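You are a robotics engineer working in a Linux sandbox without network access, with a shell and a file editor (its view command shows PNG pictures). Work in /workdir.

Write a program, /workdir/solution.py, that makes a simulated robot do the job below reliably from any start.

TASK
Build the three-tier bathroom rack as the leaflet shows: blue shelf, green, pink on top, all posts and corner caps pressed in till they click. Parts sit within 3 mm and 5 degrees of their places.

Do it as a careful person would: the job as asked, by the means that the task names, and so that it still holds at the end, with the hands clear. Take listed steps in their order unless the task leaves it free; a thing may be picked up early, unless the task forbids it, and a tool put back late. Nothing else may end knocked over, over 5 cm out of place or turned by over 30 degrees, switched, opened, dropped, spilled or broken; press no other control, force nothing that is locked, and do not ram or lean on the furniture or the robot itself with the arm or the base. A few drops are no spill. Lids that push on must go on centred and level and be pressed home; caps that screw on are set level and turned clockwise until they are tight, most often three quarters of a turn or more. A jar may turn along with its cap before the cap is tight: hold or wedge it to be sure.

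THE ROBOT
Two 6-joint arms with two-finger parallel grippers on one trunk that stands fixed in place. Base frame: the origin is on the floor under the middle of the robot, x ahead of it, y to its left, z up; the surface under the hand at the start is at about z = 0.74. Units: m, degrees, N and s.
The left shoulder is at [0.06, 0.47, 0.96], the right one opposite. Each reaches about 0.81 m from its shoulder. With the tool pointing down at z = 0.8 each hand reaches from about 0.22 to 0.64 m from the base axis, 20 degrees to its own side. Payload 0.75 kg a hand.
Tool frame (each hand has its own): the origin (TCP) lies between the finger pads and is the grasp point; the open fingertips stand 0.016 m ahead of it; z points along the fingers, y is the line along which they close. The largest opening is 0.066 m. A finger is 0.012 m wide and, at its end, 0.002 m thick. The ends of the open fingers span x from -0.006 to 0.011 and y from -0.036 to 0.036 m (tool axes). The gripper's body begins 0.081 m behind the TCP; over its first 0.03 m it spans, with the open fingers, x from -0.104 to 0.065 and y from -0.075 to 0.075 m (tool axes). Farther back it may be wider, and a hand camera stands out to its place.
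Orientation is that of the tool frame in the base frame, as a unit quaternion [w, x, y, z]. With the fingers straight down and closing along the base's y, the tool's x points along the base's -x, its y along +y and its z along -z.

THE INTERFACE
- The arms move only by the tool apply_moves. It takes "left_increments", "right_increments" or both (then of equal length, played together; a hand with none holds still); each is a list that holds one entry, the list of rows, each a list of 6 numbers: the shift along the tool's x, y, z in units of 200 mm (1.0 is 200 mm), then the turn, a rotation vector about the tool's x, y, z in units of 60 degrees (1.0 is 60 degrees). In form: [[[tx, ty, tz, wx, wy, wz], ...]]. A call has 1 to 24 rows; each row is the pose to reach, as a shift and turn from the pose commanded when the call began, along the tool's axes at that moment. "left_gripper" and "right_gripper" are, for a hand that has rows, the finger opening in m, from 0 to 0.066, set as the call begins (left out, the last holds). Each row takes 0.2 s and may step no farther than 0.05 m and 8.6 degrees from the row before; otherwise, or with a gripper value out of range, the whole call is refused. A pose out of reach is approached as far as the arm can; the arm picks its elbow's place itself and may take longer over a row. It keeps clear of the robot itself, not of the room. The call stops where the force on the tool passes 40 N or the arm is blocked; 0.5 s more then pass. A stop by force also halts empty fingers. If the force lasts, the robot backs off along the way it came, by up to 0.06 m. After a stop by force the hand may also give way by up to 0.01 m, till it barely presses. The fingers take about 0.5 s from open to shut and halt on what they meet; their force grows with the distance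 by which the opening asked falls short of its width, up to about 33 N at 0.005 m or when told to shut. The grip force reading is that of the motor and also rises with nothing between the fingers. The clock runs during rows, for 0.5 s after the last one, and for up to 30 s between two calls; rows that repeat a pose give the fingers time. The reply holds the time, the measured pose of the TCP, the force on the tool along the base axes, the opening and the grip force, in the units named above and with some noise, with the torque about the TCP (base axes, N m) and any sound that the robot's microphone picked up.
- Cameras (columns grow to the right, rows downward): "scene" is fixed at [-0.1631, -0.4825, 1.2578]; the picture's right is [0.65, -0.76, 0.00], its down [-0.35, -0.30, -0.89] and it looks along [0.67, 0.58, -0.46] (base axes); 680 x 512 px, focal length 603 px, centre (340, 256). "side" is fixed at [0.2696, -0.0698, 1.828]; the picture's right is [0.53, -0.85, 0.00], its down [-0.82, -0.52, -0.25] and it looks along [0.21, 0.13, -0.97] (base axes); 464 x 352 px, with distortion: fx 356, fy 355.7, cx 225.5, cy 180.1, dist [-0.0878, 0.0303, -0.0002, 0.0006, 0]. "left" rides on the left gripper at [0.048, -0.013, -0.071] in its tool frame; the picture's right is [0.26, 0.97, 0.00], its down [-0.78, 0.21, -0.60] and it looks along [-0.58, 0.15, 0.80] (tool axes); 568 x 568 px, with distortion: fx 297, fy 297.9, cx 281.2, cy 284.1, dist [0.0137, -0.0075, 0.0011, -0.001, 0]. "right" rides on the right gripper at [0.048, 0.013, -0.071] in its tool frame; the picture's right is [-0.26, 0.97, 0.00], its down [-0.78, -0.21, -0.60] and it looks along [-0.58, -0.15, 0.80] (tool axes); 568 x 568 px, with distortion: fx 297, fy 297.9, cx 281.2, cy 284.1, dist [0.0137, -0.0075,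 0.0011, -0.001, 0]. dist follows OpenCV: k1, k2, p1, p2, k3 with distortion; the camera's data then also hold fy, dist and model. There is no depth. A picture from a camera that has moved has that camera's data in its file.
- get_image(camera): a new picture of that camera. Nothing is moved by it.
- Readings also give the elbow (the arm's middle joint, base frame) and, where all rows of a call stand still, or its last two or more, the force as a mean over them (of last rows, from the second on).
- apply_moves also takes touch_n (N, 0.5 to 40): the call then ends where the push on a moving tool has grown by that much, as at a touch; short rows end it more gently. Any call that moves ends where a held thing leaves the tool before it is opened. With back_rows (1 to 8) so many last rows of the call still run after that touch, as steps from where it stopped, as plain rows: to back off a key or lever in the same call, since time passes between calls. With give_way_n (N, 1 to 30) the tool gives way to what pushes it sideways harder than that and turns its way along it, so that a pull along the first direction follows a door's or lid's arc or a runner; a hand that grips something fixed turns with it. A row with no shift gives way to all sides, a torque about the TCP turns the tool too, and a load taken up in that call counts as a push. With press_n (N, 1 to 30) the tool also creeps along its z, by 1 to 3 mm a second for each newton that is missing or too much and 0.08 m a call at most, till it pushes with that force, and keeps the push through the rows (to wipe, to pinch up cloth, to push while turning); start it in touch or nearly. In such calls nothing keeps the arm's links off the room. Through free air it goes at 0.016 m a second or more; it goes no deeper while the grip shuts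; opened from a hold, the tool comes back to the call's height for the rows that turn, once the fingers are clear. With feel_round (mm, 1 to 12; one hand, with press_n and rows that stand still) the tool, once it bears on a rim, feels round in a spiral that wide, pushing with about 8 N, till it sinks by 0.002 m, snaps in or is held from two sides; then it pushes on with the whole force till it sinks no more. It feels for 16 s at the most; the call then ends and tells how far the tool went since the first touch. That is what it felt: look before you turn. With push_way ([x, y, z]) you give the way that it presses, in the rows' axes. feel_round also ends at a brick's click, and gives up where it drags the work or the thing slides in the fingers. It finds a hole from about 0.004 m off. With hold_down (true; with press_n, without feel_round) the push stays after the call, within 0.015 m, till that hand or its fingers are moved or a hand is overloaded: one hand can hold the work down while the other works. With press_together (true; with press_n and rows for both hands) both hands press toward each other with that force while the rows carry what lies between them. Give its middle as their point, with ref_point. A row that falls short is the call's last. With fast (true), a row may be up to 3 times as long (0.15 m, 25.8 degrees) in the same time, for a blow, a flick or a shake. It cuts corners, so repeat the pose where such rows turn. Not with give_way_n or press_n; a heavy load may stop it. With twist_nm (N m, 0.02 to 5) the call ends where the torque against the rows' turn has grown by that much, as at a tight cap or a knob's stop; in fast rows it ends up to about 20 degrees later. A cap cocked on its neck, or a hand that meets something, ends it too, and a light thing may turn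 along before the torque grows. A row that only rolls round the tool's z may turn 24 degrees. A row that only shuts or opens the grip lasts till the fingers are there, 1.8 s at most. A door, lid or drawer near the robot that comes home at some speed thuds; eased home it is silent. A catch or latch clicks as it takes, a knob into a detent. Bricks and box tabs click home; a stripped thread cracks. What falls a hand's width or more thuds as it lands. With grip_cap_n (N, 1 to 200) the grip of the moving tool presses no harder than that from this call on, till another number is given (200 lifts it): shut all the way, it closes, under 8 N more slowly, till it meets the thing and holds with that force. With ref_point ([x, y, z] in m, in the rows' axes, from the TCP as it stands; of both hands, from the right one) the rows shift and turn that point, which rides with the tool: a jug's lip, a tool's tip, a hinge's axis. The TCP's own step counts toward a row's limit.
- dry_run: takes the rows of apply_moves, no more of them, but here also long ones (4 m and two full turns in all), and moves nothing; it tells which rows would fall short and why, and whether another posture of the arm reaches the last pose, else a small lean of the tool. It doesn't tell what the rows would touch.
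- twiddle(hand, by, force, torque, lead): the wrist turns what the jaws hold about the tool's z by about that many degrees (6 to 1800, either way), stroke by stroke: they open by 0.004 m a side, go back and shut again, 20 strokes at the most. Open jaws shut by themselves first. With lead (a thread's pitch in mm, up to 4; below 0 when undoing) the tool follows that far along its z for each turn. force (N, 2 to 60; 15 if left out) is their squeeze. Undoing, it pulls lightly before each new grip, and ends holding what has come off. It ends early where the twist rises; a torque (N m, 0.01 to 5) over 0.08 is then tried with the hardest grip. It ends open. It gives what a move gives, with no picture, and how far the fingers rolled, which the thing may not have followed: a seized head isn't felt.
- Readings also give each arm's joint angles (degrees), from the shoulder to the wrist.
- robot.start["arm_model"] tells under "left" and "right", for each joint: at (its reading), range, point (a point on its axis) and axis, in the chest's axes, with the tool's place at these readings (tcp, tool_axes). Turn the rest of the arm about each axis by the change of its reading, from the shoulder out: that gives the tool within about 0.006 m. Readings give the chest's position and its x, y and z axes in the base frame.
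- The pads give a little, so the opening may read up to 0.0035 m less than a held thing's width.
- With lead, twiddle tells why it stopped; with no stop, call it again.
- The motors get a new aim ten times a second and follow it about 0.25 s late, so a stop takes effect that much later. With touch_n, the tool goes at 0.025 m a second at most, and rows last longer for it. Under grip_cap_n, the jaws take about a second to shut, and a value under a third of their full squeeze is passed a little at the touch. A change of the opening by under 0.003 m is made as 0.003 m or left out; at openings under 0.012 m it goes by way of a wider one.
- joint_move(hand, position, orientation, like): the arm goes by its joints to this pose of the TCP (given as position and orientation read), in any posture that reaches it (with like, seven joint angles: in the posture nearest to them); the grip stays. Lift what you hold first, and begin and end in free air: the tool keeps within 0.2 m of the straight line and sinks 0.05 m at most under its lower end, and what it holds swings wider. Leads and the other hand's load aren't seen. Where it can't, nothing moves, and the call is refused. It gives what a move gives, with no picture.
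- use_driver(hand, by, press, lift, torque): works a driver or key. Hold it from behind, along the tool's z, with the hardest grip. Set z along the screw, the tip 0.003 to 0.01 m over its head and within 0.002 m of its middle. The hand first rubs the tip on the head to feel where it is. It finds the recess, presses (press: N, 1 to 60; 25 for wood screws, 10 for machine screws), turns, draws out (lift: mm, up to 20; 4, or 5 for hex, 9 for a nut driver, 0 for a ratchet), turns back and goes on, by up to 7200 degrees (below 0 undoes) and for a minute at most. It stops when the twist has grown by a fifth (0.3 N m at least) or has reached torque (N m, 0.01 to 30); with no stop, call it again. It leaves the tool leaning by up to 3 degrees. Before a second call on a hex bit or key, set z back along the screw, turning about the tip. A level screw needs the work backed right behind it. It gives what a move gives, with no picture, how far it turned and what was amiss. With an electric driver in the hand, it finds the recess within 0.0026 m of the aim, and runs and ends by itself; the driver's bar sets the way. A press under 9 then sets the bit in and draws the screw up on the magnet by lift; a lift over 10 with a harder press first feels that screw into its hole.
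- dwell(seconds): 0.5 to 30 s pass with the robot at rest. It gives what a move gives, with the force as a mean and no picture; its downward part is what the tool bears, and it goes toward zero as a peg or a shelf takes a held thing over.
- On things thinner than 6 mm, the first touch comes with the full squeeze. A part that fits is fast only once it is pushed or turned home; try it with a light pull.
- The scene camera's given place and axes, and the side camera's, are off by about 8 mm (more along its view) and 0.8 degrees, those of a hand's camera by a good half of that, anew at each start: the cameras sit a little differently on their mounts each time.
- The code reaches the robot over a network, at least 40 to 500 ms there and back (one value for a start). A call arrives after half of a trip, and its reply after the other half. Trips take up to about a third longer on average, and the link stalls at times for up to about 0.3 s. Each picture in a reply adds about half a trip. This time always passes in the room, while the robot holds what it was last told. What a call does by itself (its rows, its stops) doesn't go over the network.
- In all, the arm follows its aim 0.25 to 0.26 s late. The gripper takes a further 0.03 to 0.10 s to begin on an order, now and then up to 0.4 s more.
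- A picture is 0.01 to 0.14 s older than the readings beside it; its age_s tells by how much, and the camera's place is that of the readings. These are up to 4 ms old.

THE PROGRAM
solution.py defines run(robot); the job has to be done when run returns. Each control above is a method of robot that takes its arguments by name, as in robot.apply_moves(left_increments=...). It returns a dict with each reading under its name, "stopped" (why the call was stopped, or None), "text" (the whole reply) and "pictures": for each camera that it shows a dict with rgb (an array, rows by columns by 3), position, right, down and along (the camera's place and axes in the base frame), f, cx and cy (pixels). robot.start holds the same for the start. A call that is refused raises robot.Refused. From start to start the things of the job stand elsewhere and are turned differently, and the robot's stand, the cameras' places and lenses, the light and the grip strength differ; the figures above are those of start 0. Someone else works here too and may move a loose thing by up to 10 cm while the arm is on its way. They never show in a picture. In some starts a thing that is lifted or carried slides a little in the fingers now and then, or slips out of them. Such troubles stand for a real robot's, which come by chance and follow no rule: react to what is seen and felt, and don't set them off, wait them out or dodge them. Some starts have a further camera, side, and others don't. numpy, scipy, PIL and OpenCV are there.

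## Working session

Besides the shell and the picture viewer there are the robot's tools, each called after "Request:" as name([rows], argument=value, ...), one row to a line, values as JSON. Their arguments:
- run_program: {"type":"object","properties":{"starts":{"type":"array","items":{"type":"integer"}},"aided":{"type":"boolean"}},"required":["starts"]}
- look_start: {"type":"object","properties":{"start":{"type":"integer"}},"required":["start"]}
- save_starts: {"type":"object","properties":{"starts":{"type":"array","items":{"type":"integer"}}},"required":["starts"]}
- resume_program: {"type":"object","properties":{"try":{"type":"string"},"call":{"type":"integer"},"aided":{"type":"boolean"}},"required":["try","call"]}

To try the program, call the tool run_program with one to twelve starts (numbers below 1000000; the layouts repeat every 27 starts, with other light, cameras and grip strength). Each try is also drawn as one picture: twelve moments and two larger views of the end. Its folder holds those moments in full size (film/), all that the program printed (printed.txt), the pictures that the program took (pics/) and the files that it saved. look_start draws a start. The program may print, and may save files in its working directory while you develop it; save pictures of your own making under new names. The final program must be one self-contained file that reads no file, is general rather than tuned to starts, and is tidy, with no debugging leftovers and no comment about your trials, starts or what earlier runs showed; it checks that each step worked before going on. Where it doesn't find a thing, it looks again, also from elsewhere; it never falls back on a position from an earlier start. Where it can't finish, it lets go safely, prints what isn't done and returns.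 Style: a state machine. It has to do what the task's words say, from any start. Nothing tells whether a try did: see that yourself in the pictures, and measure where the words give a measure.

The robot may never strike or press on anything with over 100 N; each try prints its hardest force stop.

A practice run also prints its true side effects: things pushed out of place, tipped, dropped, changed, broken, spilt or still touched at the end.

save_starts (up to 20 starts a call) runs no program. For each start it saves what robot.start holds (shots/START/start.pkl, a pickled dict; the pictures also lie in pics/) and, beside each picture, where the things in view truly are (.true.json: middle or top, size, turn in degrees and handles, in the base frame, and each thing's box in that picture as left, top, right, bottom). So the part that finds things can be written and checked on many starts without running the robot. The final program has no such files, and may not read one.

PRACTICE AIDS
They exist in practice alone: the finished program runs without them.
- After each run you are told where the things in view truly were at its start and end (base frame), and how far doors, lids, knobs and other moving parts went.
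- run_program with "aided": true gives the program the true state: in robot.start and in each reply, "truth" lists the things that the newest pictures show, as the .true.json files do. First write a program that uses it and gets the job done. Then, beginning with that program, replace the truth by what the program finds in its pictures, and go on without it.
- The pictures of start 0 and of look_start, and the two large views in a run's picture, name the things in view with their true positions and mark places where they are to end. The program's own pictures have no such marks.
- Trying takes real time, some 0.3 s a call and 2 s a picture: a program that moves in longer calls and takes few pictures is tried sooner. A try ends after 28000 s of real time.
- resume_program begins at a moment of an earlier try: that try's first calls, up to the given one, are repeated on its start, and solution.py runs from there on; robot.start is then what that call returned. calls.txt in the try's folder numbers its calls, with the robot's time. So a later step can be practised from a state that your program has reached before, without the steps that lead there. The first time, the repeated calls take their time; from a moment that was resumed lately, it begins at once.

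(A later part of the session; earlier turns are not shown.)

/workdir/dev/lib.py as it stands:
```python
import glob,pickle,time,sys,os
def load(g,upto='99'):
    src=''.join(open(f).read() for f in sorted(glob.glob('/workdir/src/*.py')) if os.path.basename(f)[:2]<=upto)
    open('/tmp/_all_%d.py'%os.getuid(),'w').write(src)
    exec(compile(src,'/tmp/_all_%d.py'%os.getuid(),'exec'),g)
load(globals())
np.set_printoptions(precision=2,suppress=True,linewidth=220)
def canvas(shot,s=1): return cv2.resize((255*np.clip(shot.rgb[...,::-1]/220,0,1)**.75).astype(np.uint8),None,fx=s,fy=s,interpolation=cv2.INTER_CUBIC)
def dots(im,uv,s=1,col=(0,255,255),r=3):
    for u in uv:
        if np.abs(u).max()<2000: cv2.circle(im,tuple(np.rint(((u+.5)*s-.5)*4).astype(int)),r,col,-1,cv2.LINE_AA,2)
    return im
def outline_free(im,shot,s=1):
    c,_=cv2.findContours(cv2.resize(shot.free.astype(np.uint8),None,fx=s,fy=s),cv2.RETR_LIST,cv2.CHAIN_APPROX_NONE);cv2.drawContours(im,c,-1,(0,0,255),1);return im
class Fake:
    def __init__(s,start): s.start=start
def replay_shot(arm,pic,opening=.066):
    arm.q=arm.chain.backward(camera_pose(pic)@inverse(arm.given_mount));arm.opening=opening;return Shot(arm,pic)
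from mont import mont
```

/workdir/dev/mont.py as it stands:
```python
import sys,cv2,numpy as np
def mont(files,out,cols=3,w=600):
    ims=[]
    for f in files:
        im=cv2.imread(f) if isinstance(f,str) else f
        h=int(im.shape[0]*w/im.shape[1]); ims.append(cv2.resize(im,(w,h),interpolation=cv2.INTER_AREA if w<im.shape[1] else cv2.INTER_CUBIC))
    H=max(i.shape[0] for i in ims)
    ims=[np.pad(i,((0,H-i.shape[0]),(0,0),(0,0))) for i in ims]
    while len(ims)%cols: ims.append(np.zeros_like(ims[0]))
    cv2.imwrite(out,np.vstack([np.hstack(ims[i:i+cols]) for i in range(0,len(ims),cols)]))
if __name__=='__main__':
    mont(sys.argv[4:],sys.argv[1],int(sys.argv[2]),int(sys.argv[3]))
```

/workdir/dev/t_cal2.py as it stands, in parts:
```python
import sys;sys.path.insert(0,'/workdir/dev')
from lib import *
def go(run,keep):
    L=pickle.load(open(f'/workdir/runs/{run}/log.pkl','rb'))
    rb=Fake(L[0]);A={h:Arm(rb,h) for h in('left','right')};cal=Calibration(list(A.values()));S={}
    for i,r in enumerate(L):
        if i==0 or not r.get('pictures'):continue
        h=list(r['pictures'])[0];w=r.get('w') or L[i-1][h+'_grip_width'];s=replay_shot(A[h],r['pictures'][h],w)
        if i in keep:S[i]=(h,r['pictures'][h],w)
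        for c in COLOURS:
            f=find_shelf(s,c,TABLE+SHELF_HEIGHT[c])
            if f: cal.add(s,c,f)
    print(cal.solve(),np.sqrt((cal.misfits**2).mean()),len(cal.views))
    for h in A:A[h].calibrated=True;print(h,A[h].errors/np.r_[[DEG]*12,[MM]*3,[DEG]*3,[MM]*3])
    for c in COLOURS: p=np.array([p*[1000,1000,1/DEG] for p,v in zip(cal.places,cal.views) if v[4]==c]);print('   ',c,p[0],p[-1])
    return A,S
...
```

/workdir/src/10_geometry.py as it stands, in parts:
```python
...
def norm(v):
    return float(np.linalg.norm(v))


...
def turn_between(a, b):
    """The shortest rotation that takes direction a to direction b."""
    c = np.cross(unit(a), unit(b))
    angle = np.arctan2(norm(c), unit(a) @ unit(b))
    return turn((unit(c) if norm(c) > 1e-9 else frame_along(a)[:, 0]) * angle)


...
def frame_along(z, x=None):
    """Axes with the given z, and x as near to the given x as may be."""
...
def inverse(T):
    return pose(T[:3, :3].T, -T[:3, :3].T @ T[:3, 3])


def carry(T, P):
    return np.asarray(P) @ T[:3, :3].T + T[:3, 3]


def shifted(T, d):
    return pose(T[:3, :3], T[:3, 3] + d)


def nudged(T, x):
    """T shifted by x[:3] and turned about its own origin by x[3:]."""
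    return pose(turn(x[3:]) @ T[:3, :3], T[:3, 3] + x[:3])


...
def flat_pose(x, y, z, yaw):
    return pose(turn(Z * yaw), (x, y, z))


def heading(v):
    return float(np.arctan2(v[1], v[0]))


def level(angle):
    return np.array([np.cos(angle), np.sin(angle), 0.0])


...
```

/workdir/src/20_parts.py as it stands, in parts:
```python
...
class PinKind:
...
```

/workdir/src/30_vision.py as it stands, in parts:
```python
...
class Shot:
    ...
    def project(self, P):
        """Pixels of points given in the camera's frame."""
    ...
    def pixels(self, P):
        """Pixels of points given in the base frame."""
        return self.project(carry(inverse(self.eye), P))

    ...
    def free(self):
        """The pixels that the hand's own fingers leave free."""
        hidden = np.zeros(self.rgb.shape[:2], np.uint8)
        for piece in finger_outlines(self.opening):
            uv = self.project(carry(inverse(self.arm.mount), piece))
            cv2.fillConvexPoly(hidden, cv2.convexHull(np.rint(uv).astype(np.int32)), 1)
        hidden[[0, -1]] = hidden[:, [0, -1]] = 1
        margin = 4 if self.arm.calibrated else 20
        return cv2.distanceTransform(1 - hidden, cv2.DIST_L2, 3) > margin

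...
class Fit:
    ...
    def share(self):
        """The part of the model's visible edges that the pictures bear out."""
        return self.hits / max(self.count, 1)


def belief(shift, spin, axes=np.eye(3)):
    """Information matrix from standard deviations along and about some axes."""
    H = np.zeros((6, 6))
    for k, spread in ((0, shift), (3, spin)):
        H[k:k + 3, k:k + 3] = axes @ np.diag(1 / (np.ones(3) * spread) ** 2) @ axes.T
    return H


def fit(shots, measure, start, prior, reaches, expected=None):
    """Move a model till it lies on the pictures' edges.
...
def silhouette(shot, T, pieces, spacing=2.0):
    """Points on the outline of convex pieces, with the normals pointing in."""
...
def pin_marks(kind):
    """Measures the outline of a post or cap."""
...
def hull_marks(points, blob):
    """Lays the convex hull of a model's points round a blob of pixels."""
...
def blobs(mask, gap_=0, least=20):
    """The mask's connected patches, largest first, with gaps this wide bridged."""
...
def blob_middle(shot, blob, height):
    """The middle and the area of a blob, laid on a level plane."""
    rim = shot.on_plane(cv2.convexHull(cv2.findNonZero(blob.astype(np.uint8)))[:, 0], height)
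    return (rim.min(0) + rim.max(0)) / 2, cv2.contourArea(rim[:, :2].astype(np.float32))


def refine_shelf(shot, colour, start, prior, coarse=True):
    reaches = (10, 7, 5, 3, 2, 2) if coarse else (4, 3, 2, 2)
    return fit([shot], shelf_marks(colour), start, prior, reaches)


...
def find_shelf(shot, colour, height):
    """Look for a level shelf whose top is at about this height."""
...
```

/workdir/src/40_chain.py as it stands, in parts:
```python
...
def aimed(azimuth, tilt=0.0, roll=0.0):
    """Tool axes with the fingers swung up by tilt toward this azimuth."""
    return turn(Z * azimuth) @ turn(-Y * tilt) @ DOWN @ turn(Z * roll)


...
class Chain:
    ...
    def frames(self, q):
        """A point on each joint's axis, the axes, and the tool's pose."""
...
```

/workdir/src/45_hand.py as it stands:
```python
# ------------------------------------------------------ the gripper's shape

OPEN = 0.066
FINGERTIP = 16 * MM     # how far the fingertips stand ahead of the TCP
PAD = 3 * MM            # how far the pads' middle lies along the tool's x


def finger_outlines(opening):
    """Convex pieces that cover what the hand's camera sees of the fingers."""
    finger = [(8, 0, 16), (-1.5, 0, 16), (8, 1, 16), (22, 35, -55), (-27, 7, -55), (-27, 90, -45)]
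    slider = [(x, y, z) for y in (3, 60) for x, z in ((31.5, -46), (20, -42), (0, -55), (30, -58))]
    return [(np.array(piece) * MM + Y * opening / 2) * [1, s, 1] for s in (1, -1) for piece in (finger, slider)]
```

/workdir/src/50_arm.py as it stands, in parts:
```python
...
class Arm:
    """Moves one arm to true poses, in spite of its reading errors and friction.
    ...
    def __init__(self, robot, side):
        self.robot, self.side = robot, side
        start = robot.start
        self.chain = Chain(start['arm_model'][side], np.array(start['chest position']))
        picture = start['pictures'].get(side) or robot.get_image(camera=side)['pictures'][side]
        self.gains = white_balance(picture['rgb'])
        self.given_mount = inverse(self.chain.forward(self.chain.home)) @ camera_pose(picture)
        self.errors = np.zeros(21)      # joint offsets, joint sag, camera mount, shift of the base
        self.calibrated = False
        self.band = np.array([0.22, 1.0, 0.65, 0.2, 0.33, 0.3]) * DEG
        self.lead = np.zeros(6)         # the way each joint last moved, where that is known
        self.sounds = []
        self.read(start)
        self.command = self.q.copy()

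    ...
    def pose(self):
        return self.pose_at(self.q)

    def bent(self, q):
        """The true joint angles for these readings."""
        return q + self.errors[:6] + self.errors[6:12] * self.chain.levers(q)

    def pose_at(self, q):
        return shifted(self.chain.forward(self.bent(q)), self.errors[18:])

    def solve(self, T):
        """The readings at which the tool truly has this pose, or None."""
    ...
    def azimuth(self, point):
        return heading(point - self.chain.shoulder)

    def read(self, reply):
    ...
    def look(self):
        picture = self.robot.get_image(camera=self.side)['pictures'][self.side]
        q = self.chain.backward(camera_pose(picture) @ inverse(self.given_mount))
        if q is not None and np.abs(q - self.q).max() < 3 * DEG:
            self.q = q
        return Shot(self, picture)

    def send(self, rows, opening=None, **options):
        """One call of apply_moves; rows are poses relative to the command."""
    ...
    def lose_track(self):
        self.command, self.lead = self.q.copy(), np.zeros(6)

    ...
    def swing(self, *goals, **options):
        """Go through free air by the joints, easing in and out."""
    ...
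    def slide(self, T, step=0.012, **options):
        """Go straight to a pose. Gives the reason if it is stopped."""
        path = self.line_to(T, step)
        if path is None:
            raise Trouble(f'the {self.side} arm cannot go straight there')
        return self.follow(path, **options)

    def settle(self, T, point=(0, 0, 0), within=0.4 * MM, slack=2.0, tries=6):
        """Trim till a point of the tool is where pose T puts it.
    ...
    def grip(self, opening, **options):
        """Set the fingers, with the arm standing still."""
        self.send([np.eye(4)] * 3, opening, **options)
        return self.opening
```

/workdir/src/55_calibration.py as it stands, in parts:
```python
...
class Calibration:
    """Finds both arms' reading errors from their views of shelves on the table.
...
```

View /workdir/v/a.png

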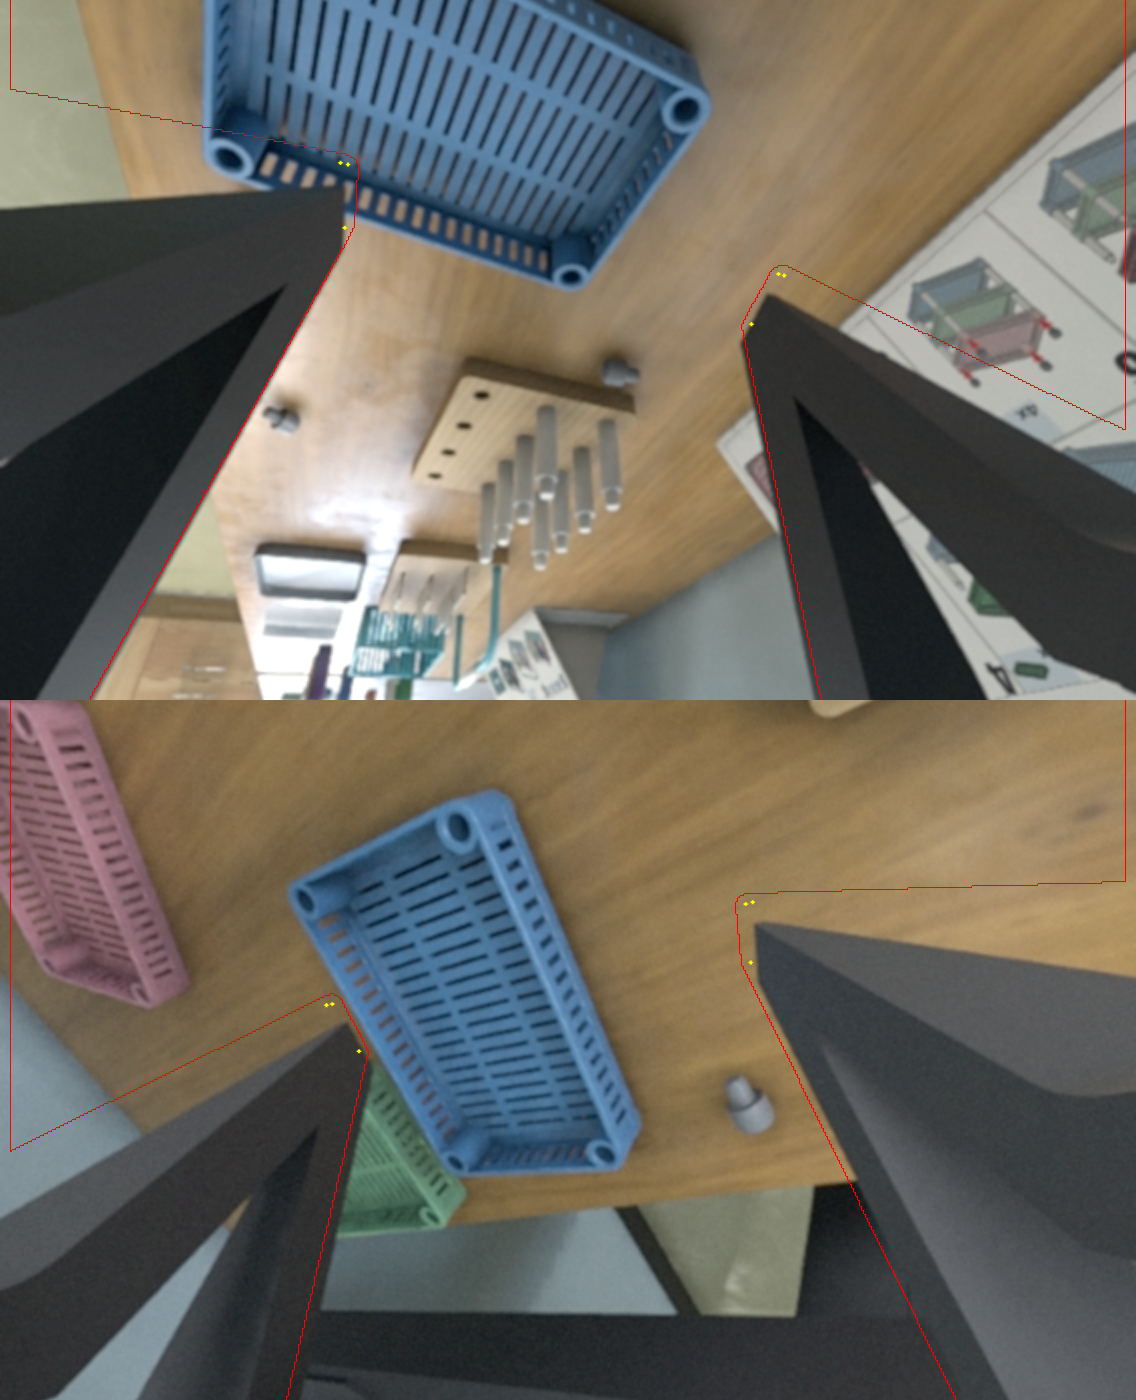

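```bash
cd /workdir; sed -i 's/p\[0\],p\[-1\])$/p[:1],p[-1:])/; /^A\[.left.\].errors\[12:18\]/d' dev/t_cal2.py; python3 dev/t_cal2.py | tail -3
```

```text
    blue [[465.2   81.77  83.31]] [[425.51  46.86  83.76]]
    green [] []
    pink [[580.6  371.95  18.35]] [[580.6  371.96  18.37]]
```

View /workdir/v/a.png

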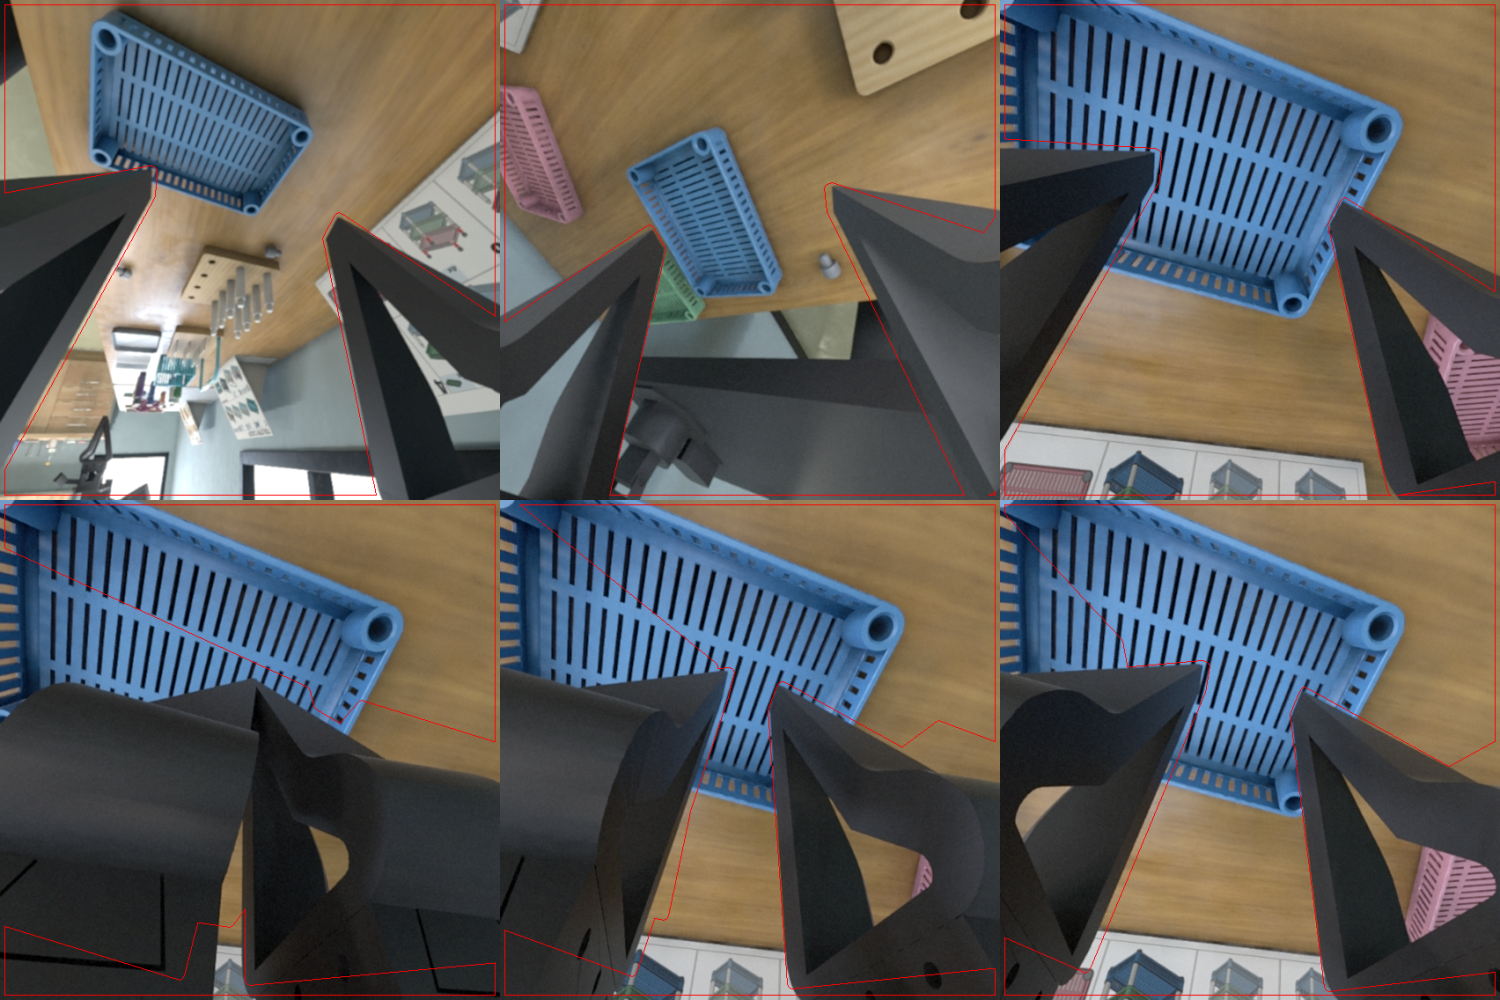

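```bash
cd /workdir; python3 - <<'E'
p='/workdir/src/45_hand.py';s=open(p).read()
s=s.replace("(22, 35, -55), (-27, 7, -55), (-27, 90, -45)]","(24, 32, -55), (-30, 8, -62), (-30, 90, -62)]").replace("for y in (3, 60) for x, z in ((31.5, -46), (20, -42), (0, -55), (30, -58))]","for y in (4, 60) for x, z in ((26.5, -46), (15, -42), (5, -60), (28, -60))]")
open(p,'w').write(s)
p='/workdir/src/30_vision.py';s=open(p).read()
s=s.replace("""            uv = self.project(carry(inverse(self.arm.mount), piece))
""","""            P = carry(inverse(self.arm.mount), piece)
            uv = P[:, :2] / np.maximum(P[:, 2:], 2 * MM) * self.focal + self.centre
""")
open(p,'w').write(s)
E
cat > dev/t_pin.py <<'E'
import sys;sys.path.insert(0,'/workdir/dev')
from lib import *
L=pickle.load(open(f'/workdir/runs/005_start0/log.pkl','rb'))
rb=Fake(L[0]);A=Arm(rb,'right');A.errors[12:15]=[-.005,0,0];A.calibrated=True
ims=[]
def blobnear(s,uv):
    B=blobs((s.greyness>.5)&s.free);return min(B,key=lambda b:norm(np.argwhere(b).mean(0)[::-1]-uv))
from scipy.optimize import least_squares
for i,uv in((36,(250,220)),(38,(262,212))):
    s=replay_shot(A,L[i]['pictures']['right']);b=blobnear(s,uv);m,a=blob_middle(s,b,.751);best=None
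    for yaw in np.arange(8)*np.pi/4:
        T=pose(frame_along(level(yaw),Z),m);pr=belief((.05,.05,.01),(.1,.1,1))
        g=fit([s],hull_marks(np.vstack(CAP.pieces),b),T,pr,(40,20,10,5))
        f=fit([s],pin_marks(CAP),g.pose,pr,(5,3,2,2),T)
        if best is None or f.share>best.share:best=f
    print(best.share,best.count,best.pose[:3,2:].T,a)
    mk=pin_marks(CAP)(s,inverse(s.eye)@best.pose,2);im=canvas(s,6);dots(im,s.pixels(carry(best.pose,mk.points)),6,r=5);dots(im,mk.targets,6,(0,0,255),r=4)
    ims.append(im[6*uv[1]-350:6*uv[1]+350,6*uv[0]-350:6*uv[0]+350])
for i,base,top in((31,(253,92),(267,236)),(33,(272,205),(283,330))):
    s=replay_shot(A,L[i]['pictures']['right'])
    if i==33: base,top=(271,205),(284,335)
    def res(p):
        T=nudged(pose(None,(.55,-.28,.762)),p);return np.r_[(s.pixels(carry(T,[[0,0,0],[0,0,.08]]))-[base,top]).ravel(),p[2]/.003,p[3:]/.03]
    T=nudged(pose(None,(.55,-.28,.762)),least_squares(res,np.zeros(6)).x)
    f=fit([s],pin_marks(POST),T,belief(.02,.1),(10,7,5,3,2,2));print(f.share,f.count,f.pose[:3,2:].T)
    mk=pin_marks(POST)(s,inverse(s.eye)@f.pose,2);im=canvas(s,4);dots(im,s.pixels(carry(f.pose,mk.points)),4,r=4);dots(im,mk.targets,4,(0,0,255),r=3)
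    c=(np.array(base)+top)//2;ims.append(im[4*c[1]-350:4*c[1]+350,4*c[0]-350:4*c[0]+350])
mont(ims,'/workdir/v/a.png',2,700)
E
python3 dev/t_pin.py
```

```text
0.025782267 71 [[ 0.41  0.91  0.01]
 [ 0.43 -0.42  0.76]] 0.01835626033067217
0.86976993 133 [[-0.44 -0.9   0.01]
 [ 0.36 -0.28  0.75]] 0.0006450526031485104
0.8098191 206 [[ 0.01 -0.01  1.  ]
 [ 0.54 -0.29  0.76]]
0.6476311 178 [[-0.11 -0.02  0.99]
 [ 0.55 -0.29  0.76]]
```

View /workdir/v/a.png

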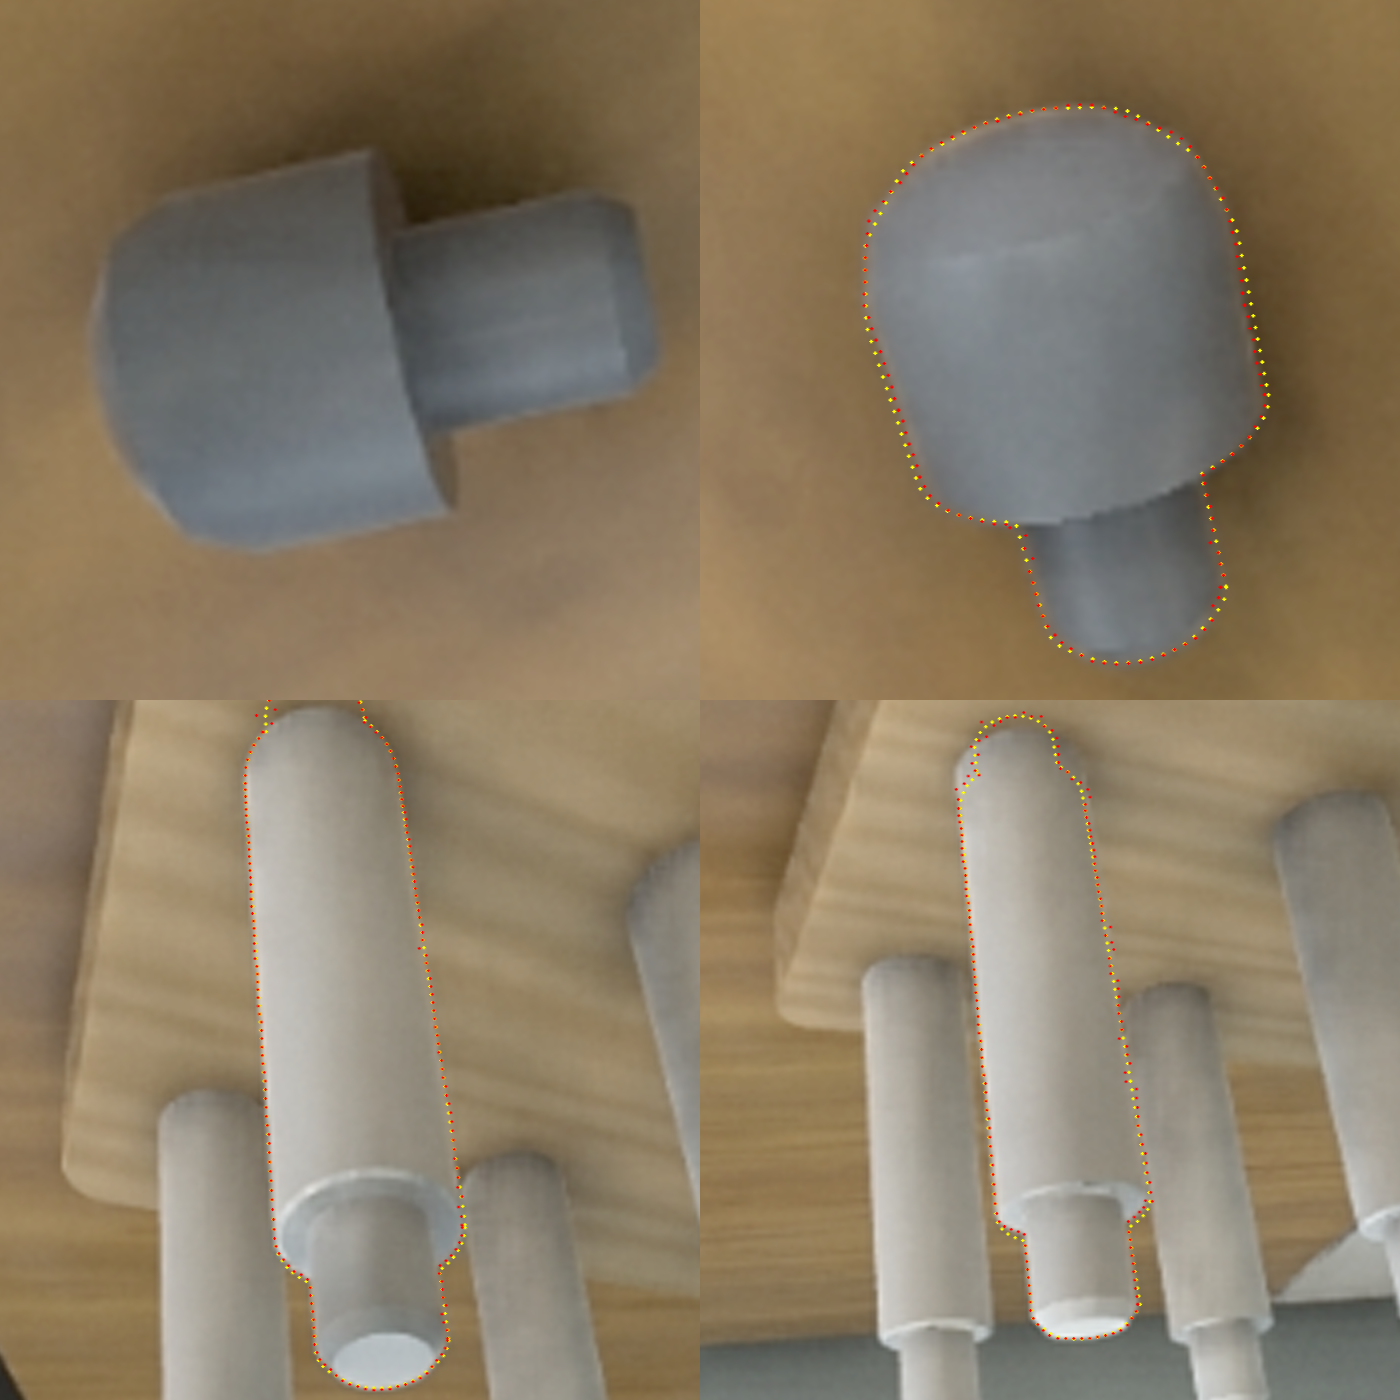

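```bash
cd /workdir; cat >> src/45_hand.py <<'E'
def hand_boxes(opening):
    """Low and high corners of boxes round the fingers (the first ten) and the body."""
    boxes = []
    for front, back in ((16, 8), (8, -3), (-3, -18), (-18, -42), (-42, -81)):
        d = min(16 - back, 75)
        for s in (1, -1):
            ys = sorted(s * (opening / 2 / MM + np.array([0, 1.5 + 0.42 * d])))
            boxes.append([(-1.5 - 0.36 * d, ys[0], back), (8 + 0.26 * d, ys[1], front)])
    boxes += [[(30, -30, -81), (65, 30, -62)], [(-104, -75, -111), (65, 75, -81)],
              [(-110, -50, -175), (50, 50, -111)], [(-35, -35, -225), (35, 35, -175)]]
    return np.array(boxes) * MM


def box_distances(P, boxes):
    """Signed distance of each point (rows) from each box (columns)."""
    out = np.maximum(boxes[:, 0] - P[:, None], P[:, None] - boxes[:, 1])
    return np.sqrt((np.maximum(out, 0) ** 2).sum(2)) + np.minimum(out.max(2), 0)


def box_corners(boxes):
    return np.concatenate([np.where(pick, boxes[:, 1], boxes[:, 0]) for pick in product((0, 1), repeat=3)])


E
cat > src/60_space.py <<'E'
# -------------------------------------------------------------- free space
# An obstacle is a cloud of balls: rows of x, y, z and radius.

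ROBOT_FRONT = 0.16


def balls(points, radius):
    points = np.reshape(points, (-1, 3))
    return np.c_[points, np.full(len(points), radius)]


def beads(a, b, spacing):
    return np.linspace(a, b, int(norm(np.subtract(b, a)) / spacing) + 2)


def lattice(low, high, spacing):
    """Points that fill a box."""
    ticks = [np.unique(np.linspace(a, b, int((b - a) / spacing) + 2)) for a, b in zip(low, high)]
    return np.stack(np.meshgrid(*ticks), -1).reshape(-1, 3)


def outline(half, height, spacing):
    corners = np.array([[1, 1, 0], [-1, 1, 0], [-1, -1, 0], [1, -1, 0]]) * [*half, 0] + Z * height
    return np.vstack([beads(a, b, spacing) for a, b in zip(corners, np.roll(corners, 1, 0))])


def shelf_cloud(T):
    half = SHELF_HALF - 2 * MM
    points = [outline(half, -2 * MM, 0.006), outline(half, -0.018, 0.01), outline(half, -0.032, 0.01),
              lattice([*-half, -0.032], [*half, -0.032], 0.03)]
    return np.vstack([balls(carry(T, np.vstack(points)), 2 * MM), balls(carry(T, HOLES - 0.008 * Z), 0.011)])


def pin_cloud(kind, T):
    body = beads(0.004 * Z, (kind.body - 0.006) * Z, 0.007)
    pegs = np.array([-0.009, kind.top - 0.005])[:, None] * Z
    return np.vstack([balls(carry(T, body), kind.radius), balls(carry(T, pegs), 6 * MM)])


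def arm_cloud(arm, q):
    points, _, T = arm.chain.frames(arm.bent(q))
    boxes = hand_boxes(arm.opening)
    clouds = [balls(beads(points[1], points[2], 0.03), 0.06), balls(beads(points[2], points[3], 0.02), 0.04),
              balls(carry(T, np.vstack([lattice(*box, 0.022) for box in boxes])), 2 * MM)]
    if arm.load is not None:
        clouds.append(arm.load.cloud(T @ arm.load.grasp))
    return np.vstack(clouds)


@dataclass
class Load:
    """What a hand holds: a pin's kind or a shelf's colour, and its pose in the tool."""
    what: object
    grasp: np.ndarray

    @property
    def box(self):
        if self.what in COLOURS:
            return np.array([[[*-SHELF_HALF, -SHELF_HEIGHT[self.what]], [*SHELF_HALF, 0]]])
        r = self.what.radius
        return np.array([[[-r, -r, -PEG], [r, r, self.what.top]]])

    def cloud(self, T):
        return shelf_cloud(T) if self.what in COLOURS else pin_cloud(self.what, T)


class Space:
    """The room that an arm has among obstacles, with a given opening and load."""

    def __init__(self, arm, obstacles, opening=None, load=None):
        self.arm, self.load = arm, load
        self.cloud = np.vstack([np.zeros((0, 4)), *obstacles])
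        self.boxes = hand_boxes(arm.opening if opening is None else opening)
        self.fingers, self.body = box_corners(self.boxes[:10]), box_corners(self.boxes[10:])

    def clearance(self, q, low_work=0.0):
        """The least gap round the arm; low_work lets the fingers that much nearer the table."""
        points, _, T = self.arm.chain.frames(self.arm.bent(q))
        body, tips = carry(T, self.body), carry(T, self.fingers)
        P, radii = carry(inverse(T), self.cloud[:, :3]), self.cloud[:, 3]
        gaps = [0.08, body[:, 2].min() - TABLE, body[:, 0].min() - ROBOT_FRONT]
        near = (np.abs(P + 0.1 * Z) - radii[:, None] < [0.19, 0.15, 0.2]).all(1)
        if near.any():
            gaps.append((box_distances(P[near], self.boxes).min(1) - radii[near]).min())
        if self.load is not None:
            tips = np.vstack([tips, carry(T @ self.load.grasp, box_corners(self.load.box))])
            gaps.append((box_distances(carry(inverse(self.load.grasp), P), self.load.box)[:, 0] - radii).min(initial=1))
        fore = points[3] - points[2]
        offsets = self.cloud[:, :3] - points[2]
        offsets -= np.clip(offsets @ fore / (fore @ fore), 0, 1)[:, None] * fore
        gaps.append((np.linalg.norm(offsets, axis=1) - radii).min(initial=1) - 0.04)
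        return min(*gaps, tips[:, 2].min() - TABLE + low_work)

    def passable(self, a, b, margins):
        """Whether the joints may go straight from a to b, keeping these gaps at the two ends."""
        count = int(np.abs(b - a) @ [0.6, 0.6, 0.5, 0.25, 0.25, 0.15] / 0.025) + 2
        for t in np.linspace(0, 1, count + 1)[1:-1]:
            if self.clearance(a + (b - a) * t) < min(margins[0] + t * count * 0.004,
                                                     margins[1] + (1 - t) * count * 0.004, self.margin):
                return False
        return True

    @property
    def margin(self):
        return 0.025 if self.arm.calibrated else 0.05

    def raised(self, q, lift):
        """The same tool axes, higher up, and drawn in if the reach needs it."""
        T = self.arm.pose_at(q)
        for inward in (0, 0.03, 0.06, 0.1, 0.15, 0.2):
            higher = self.arm.solve(shifted(T, lift * Z - inward * level(q[0])))
            if higher is not None and np.abs(higher - q).max() < 100 * DEG:
                return higher
        return q

    def route(self, goal):
        """Joint angles to pass on the way to a goal, or None."""
        start = self.arm.q
        ends = [min(self.clearance(q), self.margin) - 0.006 for q in (start, goal)]
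        lifts = ((0, 0), (0.08, 0), (0, 0.08), (0.08, 0.08), (0.16, 0.08), (0.08, 0.16), (0.16, 0.16),
                 (0.26, 0.16), (0.16, 0.26), (0.26, 0.26), (0.34, 0.34))
        for middle, (up, down) in product((False, True), lifts):
            a, b = self.raised(start, up) if up else start, self.raised(goal, down) if down else goal
            stops = [a] * bool(up) + [b] * bool(down)
            if middle:
                tucked = [np.r_[q[0], -20 * DEG, 95 * DEG, 0, 90 * DEG, q[5]] for q in (a, b)]
                stops[bool(up):bool(up)] = tucked
            path = [start, *stops, goal]
            margins = [ends[0]] + [self.margin] * len(stops) + [ends[1]]
            if all(self.passable(*path[k:k + 2], margins[k:k + 2]) for k in range(len(path) - 1)):
                return path[1:]
        return None


E
sed -i 's/        self.sounds = \[\]/        self.load = None/' src/50_arm.py
cat > dev/exp.py <<'E'
from lib import *
import lib
LOG=[]
class Spy:
    """logs every call"""
    def __init__(s,robot): s.r=robot;s.start=robot.start;s.Refused=robot.Refused;LOG.append(robot.start);s.n=0;s.truth=robot.start.get('truth');s.quiet=False
    def __getattr__(s,k):
        f=getattr(s.r,k)
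        def g(**a):
            r=f(**a);s.n+=1;LOG.append(r)
            if r.get('truth'):s.truth=r['truth']
            if k!='get_image' and 'time_s' in r:
                h='right' if 'right_increments' in a or a.get('hand')=='right' else 'left'
                extra=[l for l in r['text'].split('\n') if not l.startswith(('right_','left_','chest','time_s','left joints','right joints'))]
                if extra or not s.quiet: print('   #',s.n,h[0],'t',r['time_s'],'rows',len(a.get(h+'_increments',[[]])[0]),'p',np.array(r[h+'_position'])*1000,'F',r[h+'_contact_force'],'w',r[h+'_grip_width'],r[h+'_grip_force'],{x:y for x,y in a.items() if 'incr' not in x} or '',extra or '')
            return r
        return g
def save(): pickle.dump(LOG,open('log.pkl','wb'))
def pr(T): return f'{T[:3,3]*1000} z{T[:3,2].round(3)} yaw {heading(T[:3,0])/DEG:.2f}'
def travel(arm,q,obst):
    r=Space(arm,obst,load=arm.load).route(q)
    if r is None: print('NO ROUTE');r=[q]
    arm.swing(*r)
def calibrate(A,shelves,n=12):
    cal=Calibration(list(A.values()));rng=np.random.default_rng(1)
    for h,arm in A.items():
        other=A['left' if h=='right' else 'right']
        other.swing(other.solve(pose(aimed(0),other.chain.shoulder+[.3,0,.14])))
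        obst=[arm_cloud(other,other.q),balls(lattice([.7,-.3,.75],[.7,.5,1.05],.03),.01),balls(lattice([.3,-.4,.84],[.7,.7,.84],.04),.01)]
        for k in range(n):
            for i in range(3000):
                c=COLOURS[k%3] if h=='left' else 'blue';d=rng.uniform(.14,.28 if h=='left' else .4);p=shelves[c][:3,3]
                R=aimed(arm.azimuth(p)+rng.uniform(-50,50)*DEG,rng.uniform(-25,50)*DEG,rng.uniform(-130,130)*DEG)
                q=arm.solve(pose(R,p-R@[-.12*d,0,d]))
                if q is not None and Space(arm,obst).clearance(q)>.05:break
            travel(arm,q,obst);s=arm.look()
            for c in COLOURS:
                f=find_shelf(s,c,TABLE+SHELF_HEIGHT[c])
                if f:cal.add(s,c,f);shelves[c]=f.pose
            if k>=3:cal.solve()
        arm.calibrated=True
        print(h,cal.solve(),len(cal.views),arm.errors/np.r_[[DEG]*12,[MM]*3,[DEG]*3,[MM]*3])
    for p,v in zip(cal.places,cal.views): shelves[v[4]]=flat_pose(p[0],p[1],TABLE+SHELF_HEIGHT[v[4]],p[2])
    return cal
def setup(robot,name):
    f=f'/workdir/v/cal_{name}.pkl';A={h:Arm(robot,h) for h in('left','right')}
    tr=robot.start['truth'];shelves={c:flat_pose(*t['centre'][:2],TABLE+SHELF_HEIGHT[c],t['yaw']*DEG) for c in COLOURS for t in tr if t['name']==c+' shelf'}
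    if os.path.exists(f):
        E,shelves=pickle.load(open(f,'rb'))
        for h in A:A[h].errors=E[h];A[h].calibrated=True
    else:
        robot.quiet=True;calibrate(A,shelves);robot.quiet=False;pickle.dump(({h:A[h].errors for h in A},shelves),open(f,'wb'))
    return A['left'],A['right'],shelves
def snap(shot,name,*uvs):
    im=canvas(shot,2)
    for uv,c in zip(uvs,((0,255,255),(0,0,255),(255,0,255))):dots(im,uv,2,c)
    cv2.imwrite(name+'.jpg',im)
def snap_pin(shot,name,kind,T):
    P,_=silhouette(shot,inverse(shot.eye)@T,kind.pieces,3);snap(shot,name,shot.pixels(carry(T,P)))
E
cat > solution.py <<'E'
import sys;sys.path.insert(0,'/workdir/dev')
from exp import *
def run(robot):
    robot=Spy(robot)
    try: go(robot)
    finally: save()
def go(robot):
    L,R,sh=setup(robot,'4')
    print({c:pr(T) for c,T in sh.items()})
    R.swing(R.solve(pose(aimed(0),R.chain.shoulder+[.3,0,.14])))
    posts=[np.array(t['centre']) for t in robot.start['truth'] if t['name']=='rack post']
    p=min(posts,key=lambda p:norm(p-L.chain.shoulder));T=pose(None,[p[0],p[1],.762]);print('post',p)
    SEATED=PinKind('post',POST.radius,POST.body,POST.top,POST.pieces[1:])
    Rt=aimed(L.azimuth(p));grasp=pose(DOWN,[PAD,0,.058])
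    def tool(T): return pose(Rt,T[:3,3]+Z*.058-Rt[:,0]*PAD)
    travel(L,L.solve(shifted(tool(T),Z*.08)),[pin_cloud(POST,T),shelf_cloud(sh['blue'])])
    s=L.look();f=fit([s],pin_marks(SEATED),T,belief((.02,.02,.001),.02),(14,10,7,5,3,2,2));print(f.share,pr(f.pose));snap_pin(s,'a',SEATED,f.pose);T=f.pose
    L.grip(.04)
    L.slide(shifted(tool(T),Z*.042));print('settle',L.settle(shifted(tool(T),Z*.042)),L.band/DEG)
    s=L.look();f=fit([s],pin_marks(SEATED),T,belief((.02,.02,.001),.02),(7,5,3,2,2));print(f.share,pr(f.pose));snap_pin(s,'b',SEATED,f.pose);T=f.pose
    L.slide(tool(T));print('err',gap(tool(T),L.pose)*1000);print('settle',L.settle(tool(T)),L.band/DEG)
    L.grip(0);print(gap(tool(T),L.pose)*1000)
    G=inverse(L.pose)@T
    L.slide(shifted(tool(T),Z*.02),step=.005);print('err',gap(shifted(tool(T),Z*.02),L.pose)*1000)
    L.slide(shifted(tool(T),Z*.11))
    s=L.look();f=fit([s],pin_marks(POST),s.tool@G,belief((.003,.001,.003),(.02,.1,1),s.tool[:3,:3]),(7,5,3,2,2));print(f.share,pr(inverse(s.tool)@f.pose),'was',pr(G));snap_pin(s,'c',POST,f.pose);G=inverse(s.tool)@f.pose
    B=sh['blue'];k=np.argmin([norm(carry(B,h)-L.chain.shoulder) for h in HOLES])
    def above(B,G,h):
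        hole=carry(B,HOLES[k]);Rt=aimed(L.azimuth(hole));Rt=turn_between(Rt@G[:3,2],Z)@Rt
        return pose(Rt,hole+Z*(PEG+h)-Rt@G[:3,3])
    L.swing(L.solve(above(B,G,.06)))
    s=L.look();f=refine_shelf(s,'blue',B,belief(.01,.02));print('shelf',f.share,f.count,pr(f.pose));B=f.pose;snap(s,'d',s.pixels(carry(B,SHELF_EDGES[0])))
    L.slide(above(B,G,.012))
    s=L.look();f=refine_shelf(s,'blue',B,belief(.003,.005));print('shelf',f.share,f.count,pr(f.pose));B=f.pose;snap(s,'e',s.pixels(carry(B,SHELF_EDGES[0])))
    f=fit([s],pin_marks(POST),s.tool@G,belief((.003,.001,.003),(.02,.1,1),s.tool[:3,:3]),(5,3,2,2));print(f.share,pr(inverse(s.tool)@f.pose));G=inverse(s.tool)@f.pose;snap_pin(s,'f',POST,f.pose)
    tip=carry(G,-PEG*Z)
    def rel(): return (carry(L.pose,tip)-carry(B,HOLES[k]))*1000
    L.slide(above(B,G,.003));print(rel());print('settle',L.settle(above(B,G,.003),tip,.3*MM),rel(),L.band/DEG)
    for h in(-.003,-.007):
        L.slide(above(B,G,h),step=.003);print(rel())
    s=L.look();snap_pin(s,'g',POST,s.tool@G)
    for n in(4,8,14,20,27):
        r=L.send([np.eye(4)]*10,press_n=n);print(n,rel(),L.q/DEG)
        r=robot.dwell(seconds=.5);L.read(r);print(rel())
    s=L.look();snap_pin(s,'h',POST,s.tool@G);print([t for t in robot.truth if t['name']=='rack post' and t['centre'][1]>.15])
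    L.lose_track();L.grip(.04);print(rel())
    T=shifted(L.pose,Z*.05);L.slide(T);print(gap(T,L.pose)*1000)
    s=L.look();snap(s,'i')
E
```

```text
(no output)
```

Request:
run_program(starts=[4], aided=true)

```text
start 4: the program ran to its end; ended at 228 s after 112 calls; force stops 0; side effects: none; picture: runs/008_start4/film.png
truly, at the start (base frame, m): blue shelf middle [0.563, 0.258, 0.761], turned 27.0 degrees; green shelf middle [0.364, 0.536, 0.757], turned 100.0 degrees; pink shelf middle [0.576, 0.52, 0.757], turned 84.0 degrees; rack post middle [0.514, 0.103, 0.795], turned 87.0 degrees; rack post middle [0.511, 0.051, 0.795], turned 87.0 degrees; rack post middle [0.508, -0.001, 0.795], turned 87.0 degrees; rack post middle [0.506, -0.053, 0.795], turned 87.0 degrees; rack post middle [0.456, 0.106, 0.795], turned 87.0 degrees; rack post middle [0.453, 0.054, 0.795], turned 87.0 degrees; rack post middle [0.451, 0.002, 0.795], turned 87.0 degrees; rack post middle [0.448, -0.05, 0.795], turned 87.0 degrees; corner cap middle [0.525, -0.123, 0.751], turned -154.0 degrees; corner cap middle [0.345, -0.007, 0.751], turned -92.0 degrees; corner cap middle [0.62, 0.092, 0.751], turned -26.0 degrees; corner cap middle [0.341, 0.182, 0.751], turned -161.0 degrees; post stand middle [0.452, 0.028, 0.751], turned -93.0 degrees
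truly, at the end (base frame, m): blue shelf middle [0.569, 0.256, 0.761], turned 28.0 degrees; green shelf middle [0.364, 0.536, 0.757], turned 100.0 degrees; pink shelf middle [0.576, 0.52, 0.757], turned 84.0 degrees; rack post middle [0.513, 0.103, 0.795], turned 87.0 degrees; rack post middle [0.511, 0.051, 0.795], turned 87.0 degrees; rack post middle [0.508, -0.001, 0.795], turned 87.0 degrees; rack post middle [0.506, -0.053, 0.795], turned 87.0 degrees; rack post middle [0.458, 0.263, 0.815], turned 99.0 degrees; rack post middle [0.453, 0.054, 0.795], turned 87.0 degrees; rack post middle [0.45, 0.002, 0.795], turned 87.0 degrees; rack post middle [0.448, -0.05, 0.795], turned 87.0 degrees; corner cap middle [0.525, -0.123, 0.751], turned -154.0 degrees; corner cap middle [0.345, -0.007, 0.751], turned -92.0 degrees; corner cap middle [0.62, 0.092, 0.751], turned -26.0 degrees; corner cap middle [0.341, 0.182, 0.751], turned -161.0 degrees; post stand middle [0.452, 0.028, 0.751], turned -93.0 degrees
0.0164 30.1  
   # 92 l t 200.1 rows 2 p [454.3 267.9 857.1] F [-4.0, 2.2, 0.0] w 0.0164 30.2  
   # 93 l t 201.1 rows 2 p [454.1 267.4 857.1] F [-1.1, 0.8, -0.2] w 0.0164 29.8  
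   # 94 l t 202.1 rows 2 p [453.7 268.3 857.2] F [-4.4, 2.8, 0.2] w 0.0164 30.0  
   # 95 l t 203.1 rows 2 p [454.5 267.7 857.5] F [-1.9, 2.2, 1.0] w 0.0164 30.1  
settle 0.0013301558540051216 [ 1.09 -0.39  3.66] [0.13 1.04 0.39 0.12 0.2  0.08]
   # 96 l t 204.5 rows 4 p [452.4 268.4 851.3] F [2.2, -1.4, 2.9] w 0.0164 29.7  
[-0.9   0.28 -2.59]
   # 97 l t 205.7 rows 3 p [452.4 268.9 846.1] F [-5.4, 2.1, 1.5] w 0.0164 29.5  
[-1.56  0.25 -7.78]
   # 99 l t 208.4 rows 10 p [455.7 267.5 841.2] F [-2.8, 1.0, 6.2] w 0.0164 30.2 {'press_n': 4} 
4 [  2.65  -1.65 -12.66] [-27.16  28.6   92.32   0.12  61.61  -5.1 ]
   # 100 l t 209.5 rows 0 p [455.7 267.5 841.2] F [-3.3, 0.9, 6.0] w 0.0164 29.7 {'seconds': 0.5} 
[  2.64  -1.63 -12.58]
   # 101 l t 212.0 rows 10 p [456.1 267.3 841.1] F [0.4, -0.9, 11.3] w 0.0164 29.8 {'press_n': 8} 
8 [  3.26  -1.82 -12.68] [-27.13  28.61  92.31   0.08  61.48  -5.11]
   # 102 l t 213.1 rows 0 p [456.1 267.4 841.1] F [0.7, -0.9, 11.4] w 0.0164 30.1 {'seconds': 0.5} 
[  3.27  -1.74 -12.69]
   # 103 l t 215.7 rows 10 p [458.7 265.8 840.2] F [-1.3, -0.2, 17.1] w 0.0164 29.8 {'press_n': 14} 
14 [  6.96  -3.99 -13.57] [-27.12  28.63  92.46   0.    60.33  -5.1 ]
   # 104 l t 216.8 rows 0 p [458.8 265.8 840.2] F [-1.0, -1.0, 17.6] w 0.0164 29.9 {'seconds': 0.5} 
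[  7.04  -3.98 -13.56]
   # 105 l t 219.4 rows 10 p [459.  265.6 838. ] F [1.0, -1.7, 21.8] w 0.0164 30.3 {'press_n': 20} ['heard: snap']
20 [  7.34  -4.22 -15.78] [-27.12  28.78  92.68  -0.01  59.78  -5.1 ]
   # 106 l t 220.4 rows 0 p [459.  265.6 837.9] F [1.6, -1.4, 21.6] w 0.0164 30.4 {'seconds': 0.5} 
[  7.51  -4.3  -15.89]
   # 107 l t 223.0 rows 10 p [462.2 263.9 825.6] F [-0.7, 0.2, 24.5] w 0.0166 30.5 {'press_n': 27} 
27 [ 11.96  -6.59 -28.16] [-27.13  29.96  93.39  -0.01  56.7   -5.1 ]
   # 108 l t 224.2 rows 0 p [462.3 263.9 825.3] F [-0.7, -1.2, 24.0] w 0.0164 29.8 {'seconds': 0.5} 
[ 12.12  -6.62 -28.44]
[{'name': 'rack post', 'centre': [0.458, 0.263, 0.815], 'size': [0.018, 0.018, 0.094], 'yaw': 99.0, 'tilt': 0, 'foot_top_z': [0.768, 0.862]}]
   # 110 l t 225.7 rows 3 p [454.7 268.3 805.6] F [2.4, -2.0, 3.6] w 0.0396 0.1 {'left_gripper': 0.04} 
[  1.75  -0.71 -48.31]
   # 111 l t 227.5 rows 6 p [444.1 273.8 825.9] F [-2.1, 0.9, -5.4] w 0.0396 0.0  
[ 10.69  -5.4   29.85 -28.68 -59.34   0.98]
```

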